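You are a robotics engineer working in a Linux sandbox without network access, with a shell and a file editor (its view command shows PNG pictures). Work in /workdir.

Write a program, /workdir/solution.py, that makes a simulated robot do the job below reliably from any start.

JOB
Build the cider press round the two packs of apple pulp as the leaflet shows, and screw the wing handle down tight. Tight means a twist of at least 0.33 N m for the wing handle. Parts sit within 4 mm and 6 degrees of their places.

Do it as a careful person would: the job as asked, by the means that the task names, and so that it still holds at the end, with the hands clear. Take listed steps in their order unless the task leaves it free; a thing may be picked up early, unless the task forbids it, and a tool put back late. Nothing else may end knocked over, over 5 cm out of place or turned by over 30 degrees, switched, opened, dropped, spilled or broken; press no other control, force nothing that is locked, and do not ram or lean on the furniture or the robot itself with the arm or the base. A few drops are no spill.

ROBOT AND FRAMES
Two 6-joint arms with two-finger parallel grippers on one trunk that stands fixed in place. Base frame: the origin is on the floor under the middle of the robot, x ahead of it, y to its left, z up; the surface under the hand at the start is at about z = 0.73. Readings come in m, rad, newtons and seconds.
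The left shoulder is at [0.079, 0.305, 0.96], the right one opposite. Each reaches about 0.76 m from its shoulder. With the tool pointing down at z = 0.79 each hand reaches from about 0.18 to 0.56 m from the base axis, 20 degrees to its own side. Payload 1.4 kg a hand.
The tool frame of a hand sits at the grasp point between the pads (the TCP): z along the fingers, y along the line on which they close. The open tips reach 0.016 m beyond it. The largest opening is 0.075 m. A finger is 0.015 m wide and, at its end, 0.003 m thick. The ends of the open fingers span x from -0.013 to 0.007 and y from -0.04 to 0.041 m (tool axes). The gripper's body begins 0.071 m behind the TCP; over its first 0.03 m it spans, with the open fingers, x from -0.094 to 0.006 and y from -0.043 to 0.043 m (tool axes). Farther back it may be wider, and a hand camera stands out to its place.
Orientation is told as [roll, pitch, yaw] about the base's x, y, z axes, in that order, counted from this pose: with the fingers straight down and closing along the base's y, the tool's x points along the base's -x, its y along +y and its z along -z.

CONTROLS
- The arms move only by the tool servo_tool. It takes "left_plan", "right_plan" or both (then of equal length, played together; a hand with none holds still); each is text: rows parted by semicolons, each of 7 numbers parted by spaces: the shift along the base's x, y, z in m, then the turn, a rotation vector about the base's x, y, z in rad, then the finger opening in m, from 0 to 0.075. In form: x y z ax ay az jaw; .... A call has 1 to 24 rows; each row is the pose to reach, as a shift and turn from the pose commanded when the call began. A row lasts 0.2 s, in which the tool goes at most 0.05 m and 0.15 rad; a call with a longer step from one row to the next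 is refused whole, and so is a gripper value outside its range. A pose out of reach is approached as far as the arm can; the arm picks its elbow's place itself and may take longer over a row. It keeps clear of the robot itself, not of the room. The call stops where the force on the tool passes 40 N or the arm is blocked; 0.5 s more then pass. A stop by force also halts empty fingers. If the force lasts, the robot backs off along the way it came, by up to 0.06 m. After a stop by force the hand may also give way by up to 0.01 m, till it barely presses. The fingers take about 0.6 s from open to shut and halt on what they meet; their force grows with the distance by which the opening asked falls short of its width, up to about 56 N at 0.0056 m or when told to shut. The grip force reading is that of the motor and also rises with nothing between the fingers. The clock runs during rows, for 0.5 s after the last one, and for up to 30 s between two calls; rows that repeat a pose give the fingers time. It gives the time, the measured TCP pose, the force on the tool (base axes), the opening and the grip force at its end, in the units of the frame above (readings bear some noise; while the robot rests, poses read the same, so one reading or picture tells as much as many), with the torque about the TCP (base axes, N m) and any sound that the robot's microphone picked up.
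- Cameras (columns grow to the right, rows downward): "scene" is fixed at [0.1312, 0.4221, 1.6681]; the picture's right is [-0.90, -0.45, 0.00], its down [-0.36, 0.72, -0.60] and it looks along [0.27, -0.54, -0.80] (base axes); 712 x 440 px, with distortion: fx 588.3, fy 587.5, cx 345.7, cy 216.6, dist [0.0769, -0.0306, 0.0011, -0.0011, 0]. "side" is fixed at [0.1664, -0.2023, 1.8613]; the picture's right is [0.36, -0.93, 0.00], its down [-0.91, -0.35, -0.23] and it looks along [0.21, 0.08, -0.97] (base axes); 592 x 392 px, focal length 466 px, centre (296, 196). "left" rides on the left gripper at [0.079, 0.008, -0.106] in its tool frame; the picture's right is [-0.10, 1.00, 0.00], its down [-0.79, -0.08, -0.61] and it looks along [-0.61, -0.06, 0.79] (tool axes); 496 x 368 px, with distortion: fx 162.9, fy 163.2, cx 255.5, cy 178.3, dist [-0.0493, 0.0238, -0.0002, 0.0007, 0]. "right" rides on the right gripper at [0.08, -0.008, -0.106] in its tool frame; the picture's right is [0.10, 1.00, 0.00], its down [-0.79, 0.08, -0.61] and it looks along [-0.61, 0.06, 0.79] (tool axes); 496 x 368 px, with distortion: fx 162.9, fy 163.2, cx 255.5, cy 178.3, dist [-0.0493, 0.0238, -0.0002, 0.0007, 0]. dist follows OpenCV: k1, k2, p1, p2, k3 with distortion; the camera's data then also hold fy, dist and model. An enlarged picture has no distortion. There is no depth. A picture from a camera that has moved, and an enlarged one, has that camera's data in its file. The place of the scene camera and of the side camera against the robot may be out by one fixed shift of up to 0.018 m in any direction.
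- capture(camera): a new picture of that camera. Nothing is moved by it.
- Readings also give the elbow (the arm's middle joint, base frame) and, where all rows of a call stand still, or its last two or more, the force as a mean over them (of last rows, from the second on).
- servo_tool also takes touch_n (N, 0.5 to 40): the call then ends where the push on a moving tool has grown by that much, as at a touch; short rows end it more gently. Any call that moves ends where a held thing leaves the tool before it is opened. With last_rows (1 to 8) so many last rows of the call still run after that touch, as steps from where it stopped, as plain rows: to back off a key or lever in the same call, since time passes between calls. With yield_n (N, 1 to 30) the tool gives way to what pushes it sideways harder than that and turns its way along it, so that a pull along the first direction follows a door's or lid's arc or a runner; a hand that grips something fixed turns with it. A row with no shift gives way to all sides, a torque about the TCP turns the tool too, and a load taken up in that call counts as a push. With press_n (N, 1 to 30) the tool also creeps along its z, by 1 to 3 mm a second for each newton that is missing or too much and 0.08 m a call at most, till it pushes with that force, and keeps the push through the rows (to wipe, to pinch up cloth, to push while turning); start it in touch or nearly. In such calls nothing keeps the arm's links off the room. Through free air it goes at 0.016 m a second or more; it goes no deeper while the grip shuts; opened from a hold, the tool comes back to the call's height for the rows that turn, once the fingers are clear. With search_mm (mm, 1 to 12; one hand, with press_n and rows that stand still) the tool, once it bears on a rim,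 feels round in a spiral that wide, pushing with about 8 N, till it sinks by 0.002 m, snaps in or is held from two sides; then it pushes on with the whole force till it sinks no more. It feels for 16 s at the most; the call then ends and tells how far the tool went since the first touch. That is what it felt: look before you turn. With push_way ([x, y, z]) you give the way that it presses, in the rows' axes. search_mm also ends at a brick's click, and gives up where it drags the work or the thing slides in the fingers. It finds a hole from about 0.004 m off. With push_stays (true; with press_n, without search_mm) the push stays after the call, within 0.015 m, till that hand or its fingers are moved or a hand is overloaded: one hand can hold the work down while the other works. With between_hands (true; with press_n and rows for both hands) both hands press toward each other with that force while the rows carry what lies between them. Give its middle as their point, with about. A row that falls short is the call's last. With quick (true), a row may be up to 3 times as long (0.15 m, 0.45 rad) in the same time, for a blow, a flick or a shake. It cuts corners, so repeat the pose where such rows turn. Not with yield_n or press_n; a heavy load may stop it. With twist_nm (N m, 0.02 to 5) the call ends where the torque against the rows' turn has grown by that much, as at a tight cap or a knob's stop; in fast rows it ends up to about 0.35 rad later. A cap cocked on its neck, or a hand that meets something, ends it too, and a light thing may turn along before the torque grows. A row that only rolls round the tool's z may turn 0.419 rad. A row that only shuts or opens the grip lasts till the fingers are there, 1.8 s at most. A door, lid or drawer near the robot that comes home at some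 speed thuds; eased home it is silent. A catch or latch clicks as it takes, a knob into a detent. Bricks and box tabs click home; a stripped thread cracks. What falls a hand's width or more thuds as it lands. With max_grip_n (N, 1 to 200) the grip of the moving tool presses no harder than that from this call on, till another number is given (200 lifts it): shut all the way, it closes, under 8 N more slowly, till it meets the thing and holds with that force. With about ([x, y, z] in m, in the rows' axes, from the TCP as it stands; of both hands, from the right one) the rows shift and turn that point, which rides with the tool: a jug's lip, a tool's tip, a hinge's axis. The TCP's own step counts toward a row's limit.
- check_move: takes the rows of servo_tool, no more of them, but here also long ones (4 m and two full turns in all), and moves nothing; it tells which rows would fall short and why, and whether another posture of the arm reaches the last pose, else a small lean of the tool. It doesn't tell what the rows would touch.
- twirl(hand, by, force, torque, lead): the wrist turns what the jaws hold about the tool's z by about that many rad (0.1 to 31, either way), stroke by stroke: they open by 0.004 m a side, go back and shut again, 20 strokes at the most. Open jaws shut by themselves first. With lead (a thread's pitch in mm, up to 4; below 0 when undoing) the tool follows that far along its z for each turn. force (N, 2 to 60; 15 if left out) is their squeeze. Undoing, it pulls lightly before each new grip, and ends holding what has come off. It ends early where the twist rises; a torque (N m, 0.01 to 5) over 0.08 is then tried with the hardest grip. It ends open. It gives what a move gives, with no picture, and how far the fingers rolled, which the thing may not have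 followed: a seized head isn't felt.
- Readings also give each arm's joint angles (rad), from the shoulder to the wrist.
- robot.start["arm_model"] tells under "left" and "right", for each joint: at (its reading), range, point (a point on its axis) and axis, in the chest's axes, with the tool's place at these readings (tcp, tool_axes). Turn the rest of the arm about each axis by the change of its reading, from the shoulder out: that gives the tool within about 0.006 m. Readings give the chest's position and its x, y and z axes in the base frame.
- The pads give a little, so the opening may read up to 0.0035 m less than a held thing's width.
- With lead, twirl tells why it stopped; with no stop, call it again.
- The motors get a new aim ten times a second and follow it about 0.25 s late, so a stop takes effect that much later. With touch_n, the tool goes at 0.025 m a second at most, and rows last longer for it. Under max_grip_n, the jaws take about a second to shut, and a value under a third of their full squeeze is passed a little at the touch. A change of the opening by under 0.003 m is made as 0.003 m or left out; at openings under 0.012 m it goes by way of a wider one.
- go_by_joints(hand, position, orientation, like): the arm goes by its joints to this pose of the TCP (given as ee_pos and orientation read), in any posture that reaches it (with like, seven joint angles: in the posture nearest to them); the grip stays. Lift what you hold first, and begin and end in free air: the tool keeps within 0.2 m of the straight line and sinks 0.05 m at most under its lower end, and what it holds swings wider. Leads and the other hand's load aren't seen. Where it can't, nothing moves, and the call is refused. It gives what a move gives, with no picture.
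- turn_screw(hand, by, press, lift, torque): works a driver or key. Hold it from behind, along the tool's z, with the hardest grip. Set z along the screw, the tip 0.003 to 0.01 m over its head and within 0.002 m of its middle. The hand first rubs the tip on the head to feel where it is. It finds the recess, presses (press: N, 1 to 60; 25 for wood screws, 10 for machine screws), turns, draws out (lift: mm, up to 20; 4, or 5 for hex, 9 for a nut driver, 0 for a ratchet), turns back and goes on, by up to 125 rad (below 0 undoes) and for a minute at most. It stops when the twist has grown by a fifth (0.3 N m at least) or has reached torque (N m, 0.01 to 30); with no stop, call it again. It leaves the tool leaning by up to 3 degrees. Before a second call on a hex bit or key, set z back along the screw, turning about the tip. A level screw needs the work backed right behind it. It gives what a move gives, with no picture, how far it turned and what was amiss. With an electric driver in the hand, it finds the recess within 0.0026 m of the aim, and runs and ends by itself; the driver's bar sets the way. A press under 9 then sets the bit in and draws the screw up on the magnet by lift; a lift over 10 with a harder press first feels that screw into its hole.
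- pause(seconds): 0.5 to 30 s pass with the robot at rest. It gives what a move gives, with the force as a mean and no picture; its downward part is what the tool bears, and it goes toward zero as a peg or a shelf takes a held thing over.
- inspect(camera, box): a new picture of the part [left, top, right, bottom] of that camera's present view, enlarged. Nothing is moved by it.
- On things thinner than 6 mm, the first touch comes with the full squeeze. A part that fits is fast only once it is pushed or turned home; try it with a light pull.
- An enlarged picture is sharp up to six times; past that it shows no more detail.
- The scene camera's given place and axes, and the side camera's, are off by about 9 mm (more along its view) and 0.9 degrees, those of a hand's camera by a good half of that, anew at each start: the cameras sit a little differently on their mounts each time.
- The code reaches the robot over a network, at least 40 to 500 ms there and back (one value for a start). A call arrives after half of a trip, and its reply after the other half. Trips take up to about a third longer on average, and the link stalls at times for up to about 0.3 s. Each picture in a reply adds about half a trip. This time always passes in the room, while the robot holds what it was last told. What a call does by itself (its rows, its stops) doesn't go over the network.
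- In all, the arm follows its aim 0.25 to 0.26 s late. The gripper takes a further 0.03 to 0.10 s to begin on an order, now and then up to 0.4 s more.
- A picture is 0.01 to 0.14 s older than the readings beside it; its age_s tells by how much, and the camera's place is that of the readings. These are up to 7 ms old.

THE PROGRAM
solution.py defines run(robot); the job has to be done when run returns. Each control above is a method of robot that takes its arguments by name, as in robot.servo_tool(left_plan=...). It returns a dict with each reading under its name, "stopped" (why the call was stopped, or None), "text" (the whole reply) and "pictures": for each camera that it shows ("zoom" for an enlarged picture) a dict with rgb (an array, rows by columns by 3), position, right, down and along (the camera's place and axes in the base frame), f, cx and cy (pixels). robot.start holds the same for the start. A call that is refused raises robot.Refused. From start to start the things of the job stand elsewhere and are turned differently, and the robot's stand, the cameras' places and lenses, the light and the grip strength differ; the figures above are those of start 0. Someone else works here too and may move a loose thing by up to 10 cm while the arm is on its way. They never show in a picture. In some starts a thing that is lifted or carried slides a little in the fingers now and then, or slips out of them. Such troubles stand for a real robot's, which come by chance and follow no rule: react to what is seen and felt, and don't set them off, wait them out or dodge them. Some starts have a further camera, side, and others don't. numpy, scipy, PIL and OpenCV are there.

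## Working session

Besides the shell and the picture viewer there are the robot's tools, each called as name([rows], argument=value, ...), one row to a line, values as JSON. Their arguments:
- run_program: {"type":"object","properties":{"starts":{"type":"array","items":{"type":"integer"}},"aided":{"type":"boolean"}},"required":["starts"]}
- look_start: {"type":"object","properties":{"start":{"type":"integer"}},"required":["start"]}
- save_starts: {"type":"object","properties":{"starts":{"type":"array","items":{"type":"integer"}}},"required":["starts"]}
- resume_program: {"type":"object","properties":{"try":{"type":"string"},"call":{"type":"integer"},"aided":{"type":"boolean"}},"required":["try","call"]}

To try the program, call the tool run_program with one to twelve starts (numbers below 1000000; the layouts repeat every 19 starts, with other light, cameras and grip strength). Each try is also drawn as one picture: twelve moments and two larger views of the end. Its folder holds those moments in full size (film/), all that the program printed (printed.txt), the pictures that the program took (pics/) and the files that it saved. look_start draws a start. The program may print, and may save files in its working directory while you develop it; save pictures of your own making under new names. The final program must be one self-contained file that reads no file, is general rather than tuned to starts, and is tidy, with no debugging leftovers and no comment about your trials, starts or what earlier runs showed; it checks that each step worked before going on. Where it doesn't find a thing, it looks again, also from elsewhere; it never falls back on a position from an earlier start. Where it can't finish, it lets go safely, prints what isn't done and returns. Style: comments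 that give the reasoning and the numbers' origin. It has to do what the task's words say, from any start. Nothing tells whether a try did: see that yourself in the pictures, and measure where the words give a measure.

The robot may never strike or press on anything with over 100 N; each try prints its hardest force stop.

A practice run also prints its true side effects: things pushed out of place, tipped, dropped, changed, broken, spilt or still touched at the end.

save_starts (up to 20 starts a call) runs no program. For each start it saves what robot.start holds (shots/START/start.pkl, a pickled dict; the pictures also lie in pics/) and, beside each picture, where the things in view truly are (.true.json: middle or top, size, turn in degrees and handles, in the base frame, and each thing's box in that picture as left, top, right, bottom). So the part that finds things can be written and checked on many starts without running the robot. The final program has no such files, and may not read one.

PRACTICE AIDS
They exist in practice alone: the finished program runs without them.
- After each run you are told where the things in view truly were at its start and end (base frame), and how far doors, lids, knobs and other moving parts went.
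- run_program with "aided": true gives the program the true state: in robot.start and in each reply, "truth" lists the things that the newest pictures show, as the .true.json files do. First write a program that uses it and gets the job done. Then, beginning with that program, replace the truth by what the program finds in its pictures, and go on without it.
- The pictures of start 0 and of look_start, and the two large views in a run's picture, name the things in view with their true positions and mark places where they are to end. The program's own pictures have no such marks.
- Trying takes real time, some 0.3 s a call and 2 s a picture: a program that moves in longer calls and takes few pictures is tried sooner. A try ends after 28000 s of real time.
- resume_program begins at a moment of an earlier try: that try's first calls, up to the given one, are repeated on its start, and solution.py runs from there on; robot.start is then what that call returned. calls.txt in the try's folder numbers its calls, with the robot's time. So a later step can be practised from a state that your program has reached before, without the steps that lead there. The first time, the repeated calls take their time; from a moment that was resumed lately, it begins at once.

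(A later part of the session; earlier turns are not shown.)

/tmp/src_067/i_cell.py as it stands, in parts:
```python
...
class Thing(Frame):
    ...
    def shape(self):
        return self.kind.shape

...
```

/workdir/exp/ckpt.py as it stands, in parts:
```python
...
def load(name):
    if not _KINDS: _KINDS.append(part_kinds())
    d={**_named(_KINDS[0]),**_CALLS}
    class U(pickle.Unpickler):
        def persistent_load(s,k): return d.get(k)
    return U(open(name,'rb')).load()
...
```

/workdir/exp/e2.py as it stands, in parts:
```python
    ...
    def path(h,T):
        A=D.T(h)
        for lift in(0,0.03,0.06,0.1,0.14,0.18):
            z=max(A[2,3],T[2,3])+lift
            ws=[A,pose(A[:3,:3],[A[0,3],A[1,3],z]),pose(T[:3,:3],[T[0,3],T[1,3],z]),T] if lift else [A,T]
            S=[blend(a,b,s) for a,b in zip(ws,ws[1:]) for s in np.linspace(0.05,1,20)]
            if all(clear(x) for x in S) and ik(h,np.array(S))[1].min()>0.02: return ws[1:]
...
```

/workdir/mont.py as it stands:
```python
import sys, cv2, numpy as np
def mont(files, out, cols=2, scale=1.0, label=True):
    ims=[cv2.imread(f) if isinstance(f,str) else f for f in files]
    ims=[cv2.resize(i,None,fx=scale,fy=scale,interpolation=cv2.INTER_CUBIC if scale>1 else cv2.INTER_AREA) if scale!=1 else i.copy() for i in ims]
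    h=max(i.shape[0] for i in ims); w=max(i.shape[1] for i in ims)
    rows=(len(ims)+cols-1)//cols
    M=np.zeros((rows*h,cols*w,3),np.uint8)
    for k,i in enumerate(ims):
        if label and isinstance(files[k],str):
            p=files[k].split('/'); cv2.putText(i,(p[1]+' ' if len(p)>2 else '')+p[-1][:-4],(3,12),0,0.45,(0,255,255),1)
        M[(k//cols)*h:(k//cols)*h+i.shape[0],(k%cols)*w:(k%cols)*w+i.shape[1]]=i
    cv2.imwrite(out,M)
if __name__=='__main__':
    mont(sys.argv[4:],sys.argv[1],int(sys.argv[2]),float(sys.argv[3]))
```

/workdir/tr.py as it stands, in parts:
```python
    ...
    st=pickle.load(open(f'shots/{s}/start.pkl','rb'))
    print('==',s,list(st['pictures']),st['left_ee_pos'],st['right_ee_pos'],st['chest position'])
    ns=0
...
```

View /tmp/m067.png

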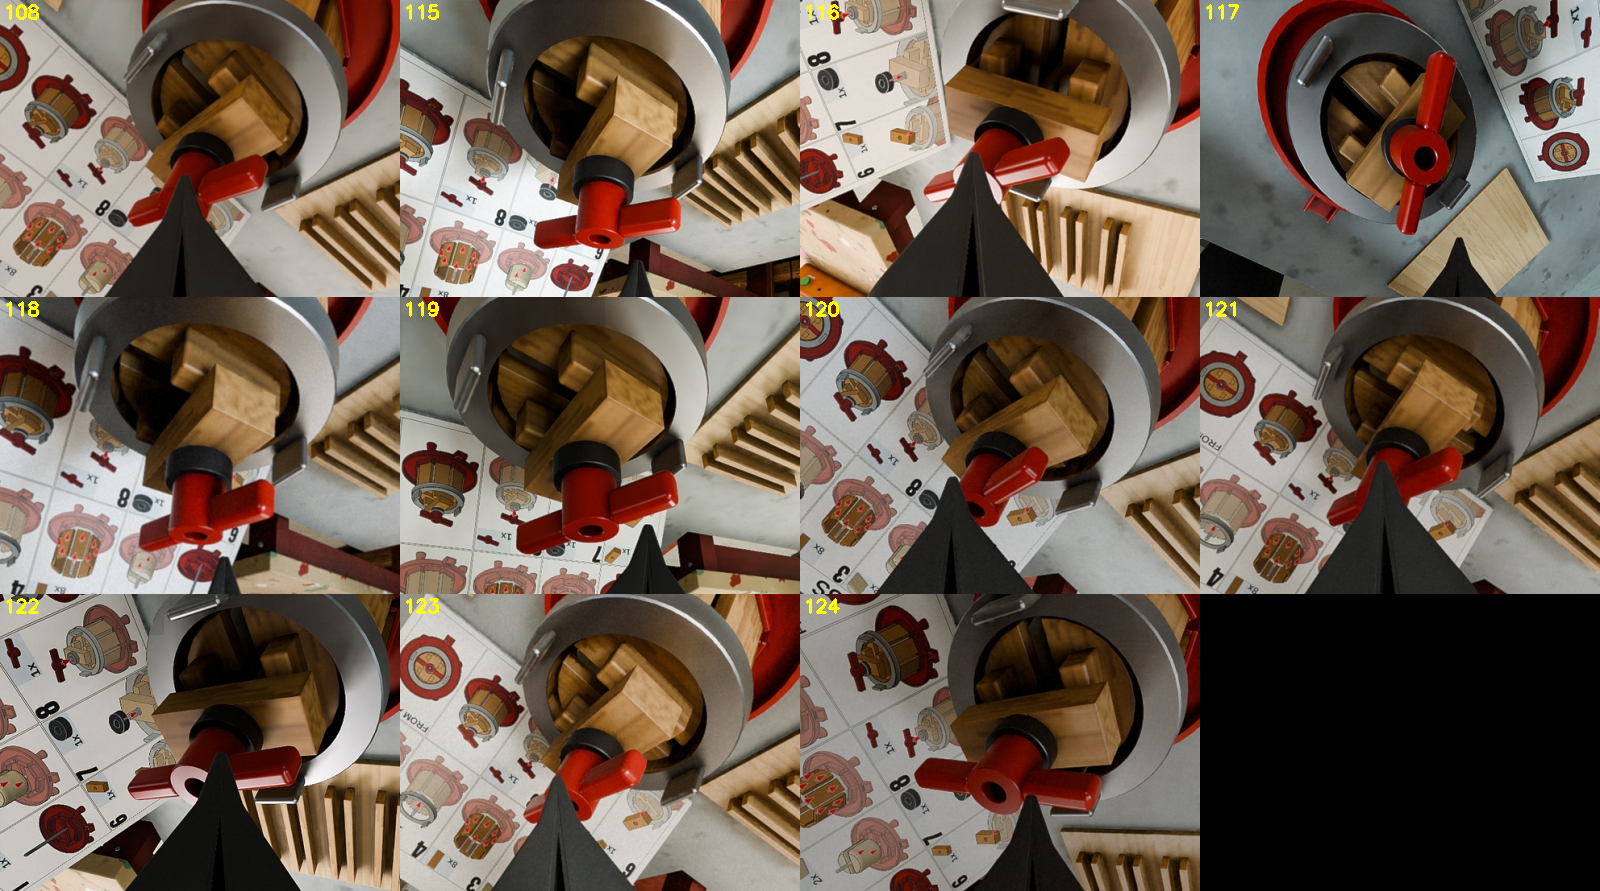

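View /workdir/runs/067_start118/film.png

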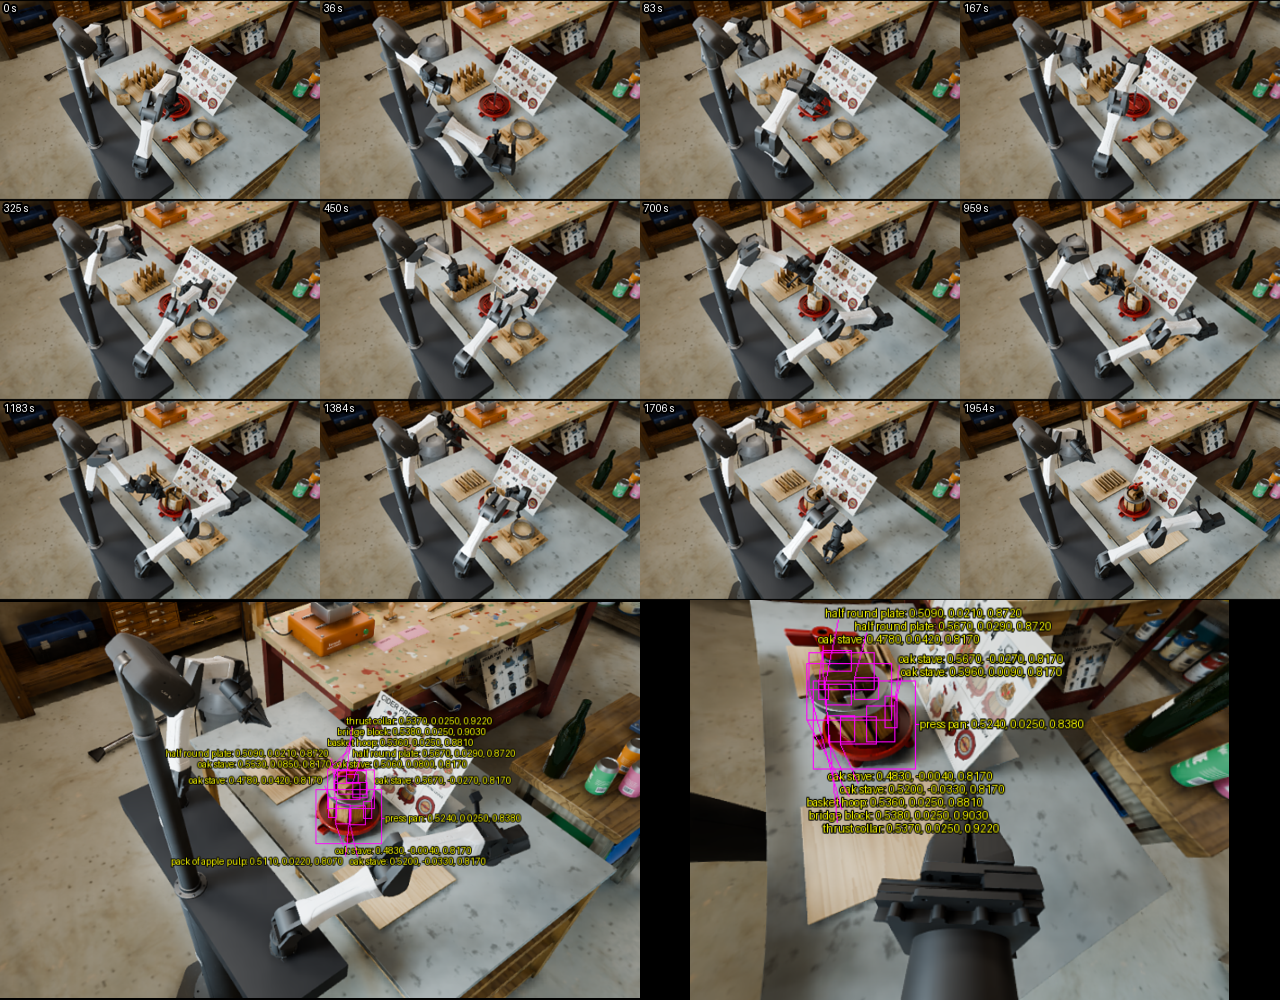

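```bash
cd /workdir; python3 - <<'EOF'
import glob,json,cv2,numpy as np,os
from mont import mont
ims=[]
for d in sorted(glob.glob('runs/067_*')):
    fs=sorted(glob.glob(d+'/pics/*_zoom.json'),key=lambda f:int(os.path.basename(f).split('_')[0])); out=[]; last=-99
    for f in fs:
        n=int(os.path.basename(f).split('_')[0]); j=json.load(open(f))
        if n<75 or j['position'][2]<1.45: continue
        im=cv2.imread(f[:-5]+'.png'); span=max(im.shape[:2])/j['f']*(j['position'][2]-0.75)
        if span>0.33:
            out.append((n,round(span,2)))
            if n-last>14:
                im=cv2.resize(im,(380,int(380*im.shape[0]/im.shape[1])),interpolation=cv2.INTER_AREA); cv2.putText(im,'%s #%d'%(d[-3:],n),(3,18),0,0.6,(0,255,255),2); ims.append(im)
            last=n
    print(d[-3:],out[:24])
print(len(ims)); mont(ims[:20],'/tmp/h067.png',4)
EOF
for d in runs/067_*; do echo $d $(awk 'NR>75 && $2-p>17 {printf "%d(%d) ",$1,$2-p} {p=$2}' $d/calls.txt); done
```

```text
108 [(652, 0.7), (657, 0.49)]
115 []
116 []
117 [(83, 0.35), (112, 0.35), (199, 0.35), (314, 0.35), (327, 0.35), (336, 0.35), (376, 0.35), (443, 0.35), (500, 0.35), (509, 0.35), (515, 0.35), (523, 0.35), (534, 0.35), (552, 0.35), (556, 0.35), (572, 0.35), (592, 0.35), (605, 0.35), (609, 0.35), (611, 0.35), (690, 0.35), (696, 0.35), (715, 0.35), (737, 0.35)]
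118 [(138, 0.5), (147, 0.71), (214, 0.52), (236, 0.52), (511, 0.47), (512, 0.68), (551, 0.53), (552, 0.72), (1040, 0.71), (1041, 0.6)]
119 []
120 [(540, 0.66), (541, 0.71)]
121 []
122 []
123 []
124 [(81, 0.34), (83, 0.42), (329, 0.67), (334, 0.57), (440, 0.63), (444, 0.6), (713, 0.58), (720, 0.61), (732, 0.58), (737, 0.62)]
27
runs/067_start108 141(20)
runs/067_start115 137(20) 221(30)
runs/067_start116 153(20)
runs/067_start117 172(26) 617(18)
runs/067_start118 100(21) 108(28) 234(24) 312(22) 515(20) 729(23) 1022(17)
runs/067_start119 95(20) 136(26) 209(21)
runs/067_start120
runs/067_start121 94(21) 174(20)
runs/067_start122 149(22)
runs/067_start123 133(20)
runs/067_start124 161(18) 409(19)
```

```bash
cd /workdir; python3 - <<'EOF'
import glob,json,cv2,numpy as np,os
from mont import mont
ims=[]
for s,n in [(108,652),(108,657),(118,138),(118,214),(118,511),(118,551),(118,1041),(120,540),(124,334),(124,444),(124,713),(124,732)]:
    im=cv2.imread('runs/067_start%d/pics/%03d_zoom.png'%(s,n)); im=cv2.resize(im,(480,310),interpolation=cv2.INTER_AREA); cv2.putText(im,'%s #%d'%(s,n),(3,18),0,0.6,(0,255,255),2); ims.append(im)
mont(ims,'/tmp/h067.png',3)
for f in sorted(glob.glob('runs/067_start117/pics/*_zoom.json')):
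    j=json.load(open(f)); n=int(os.path.basename(f).split('_')[0])
    if n>75 and j['position'][2]>1.45:
        span=max(cv2.imread(f[:-5]+'.png').shape[:2])/j['f']*(j['position'][2]-0.75)
        if span>0.42: print(117,n,span)
EOF
```

```text
(no output)
```

View /tmp/h067.png

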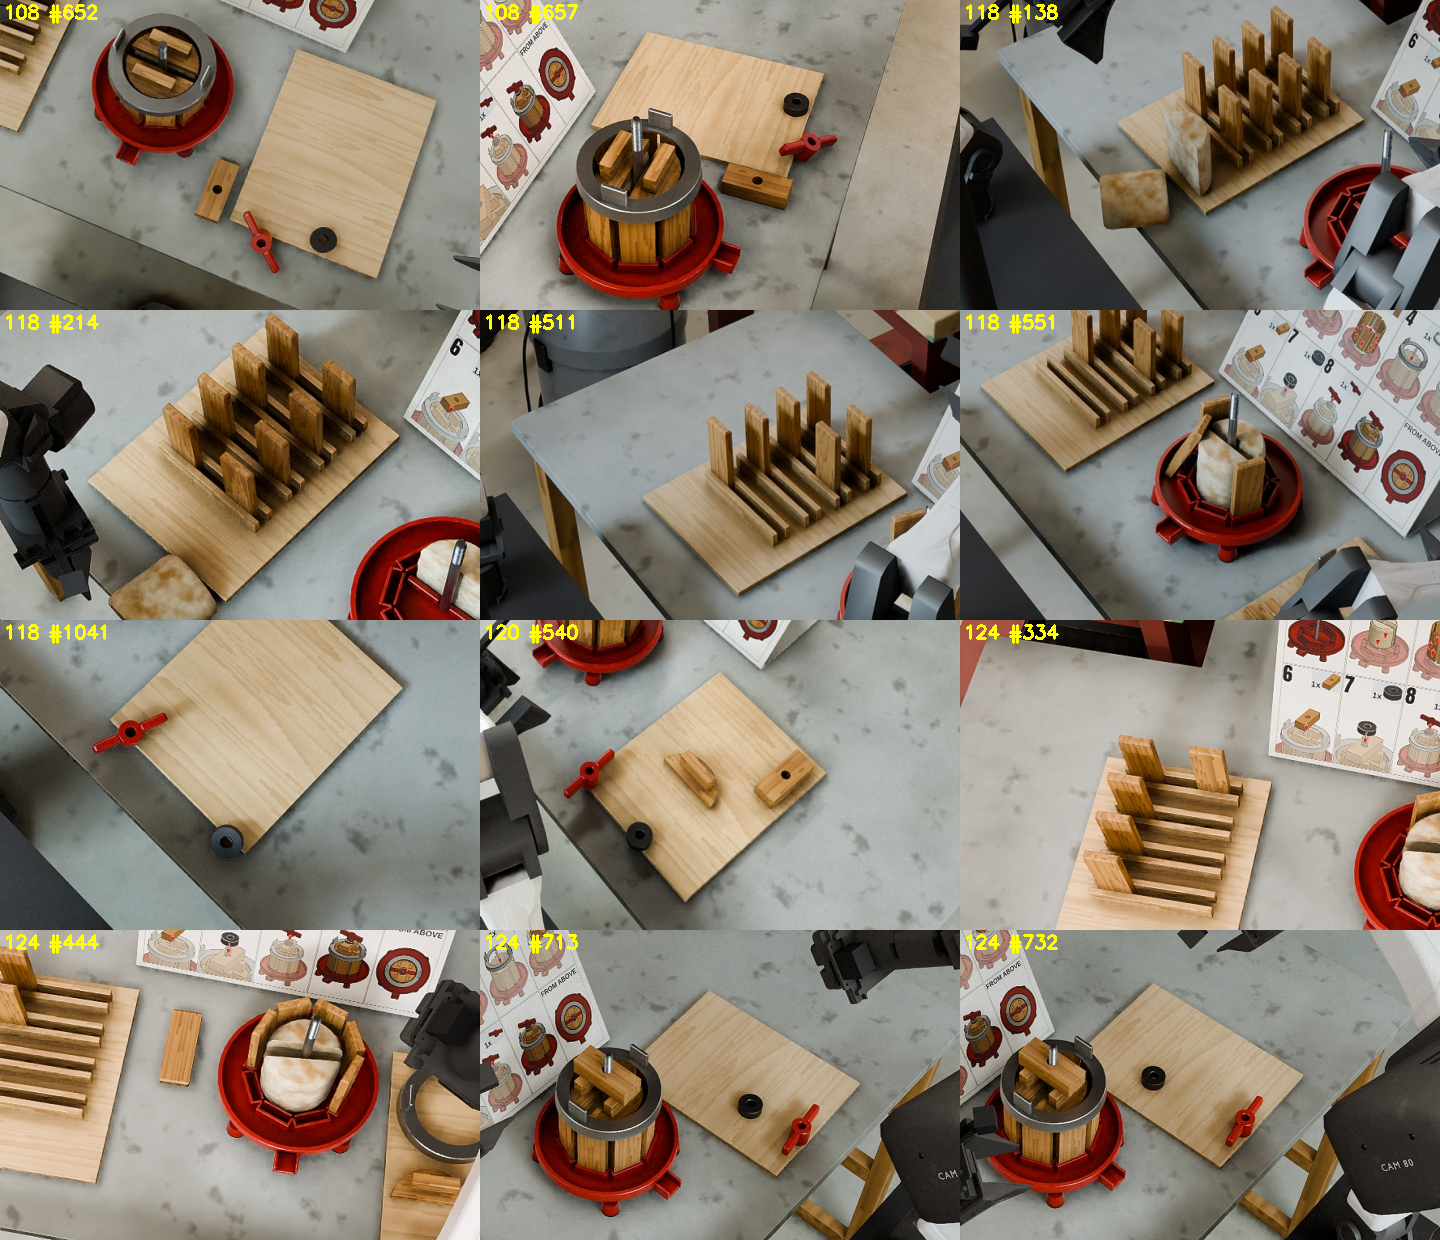

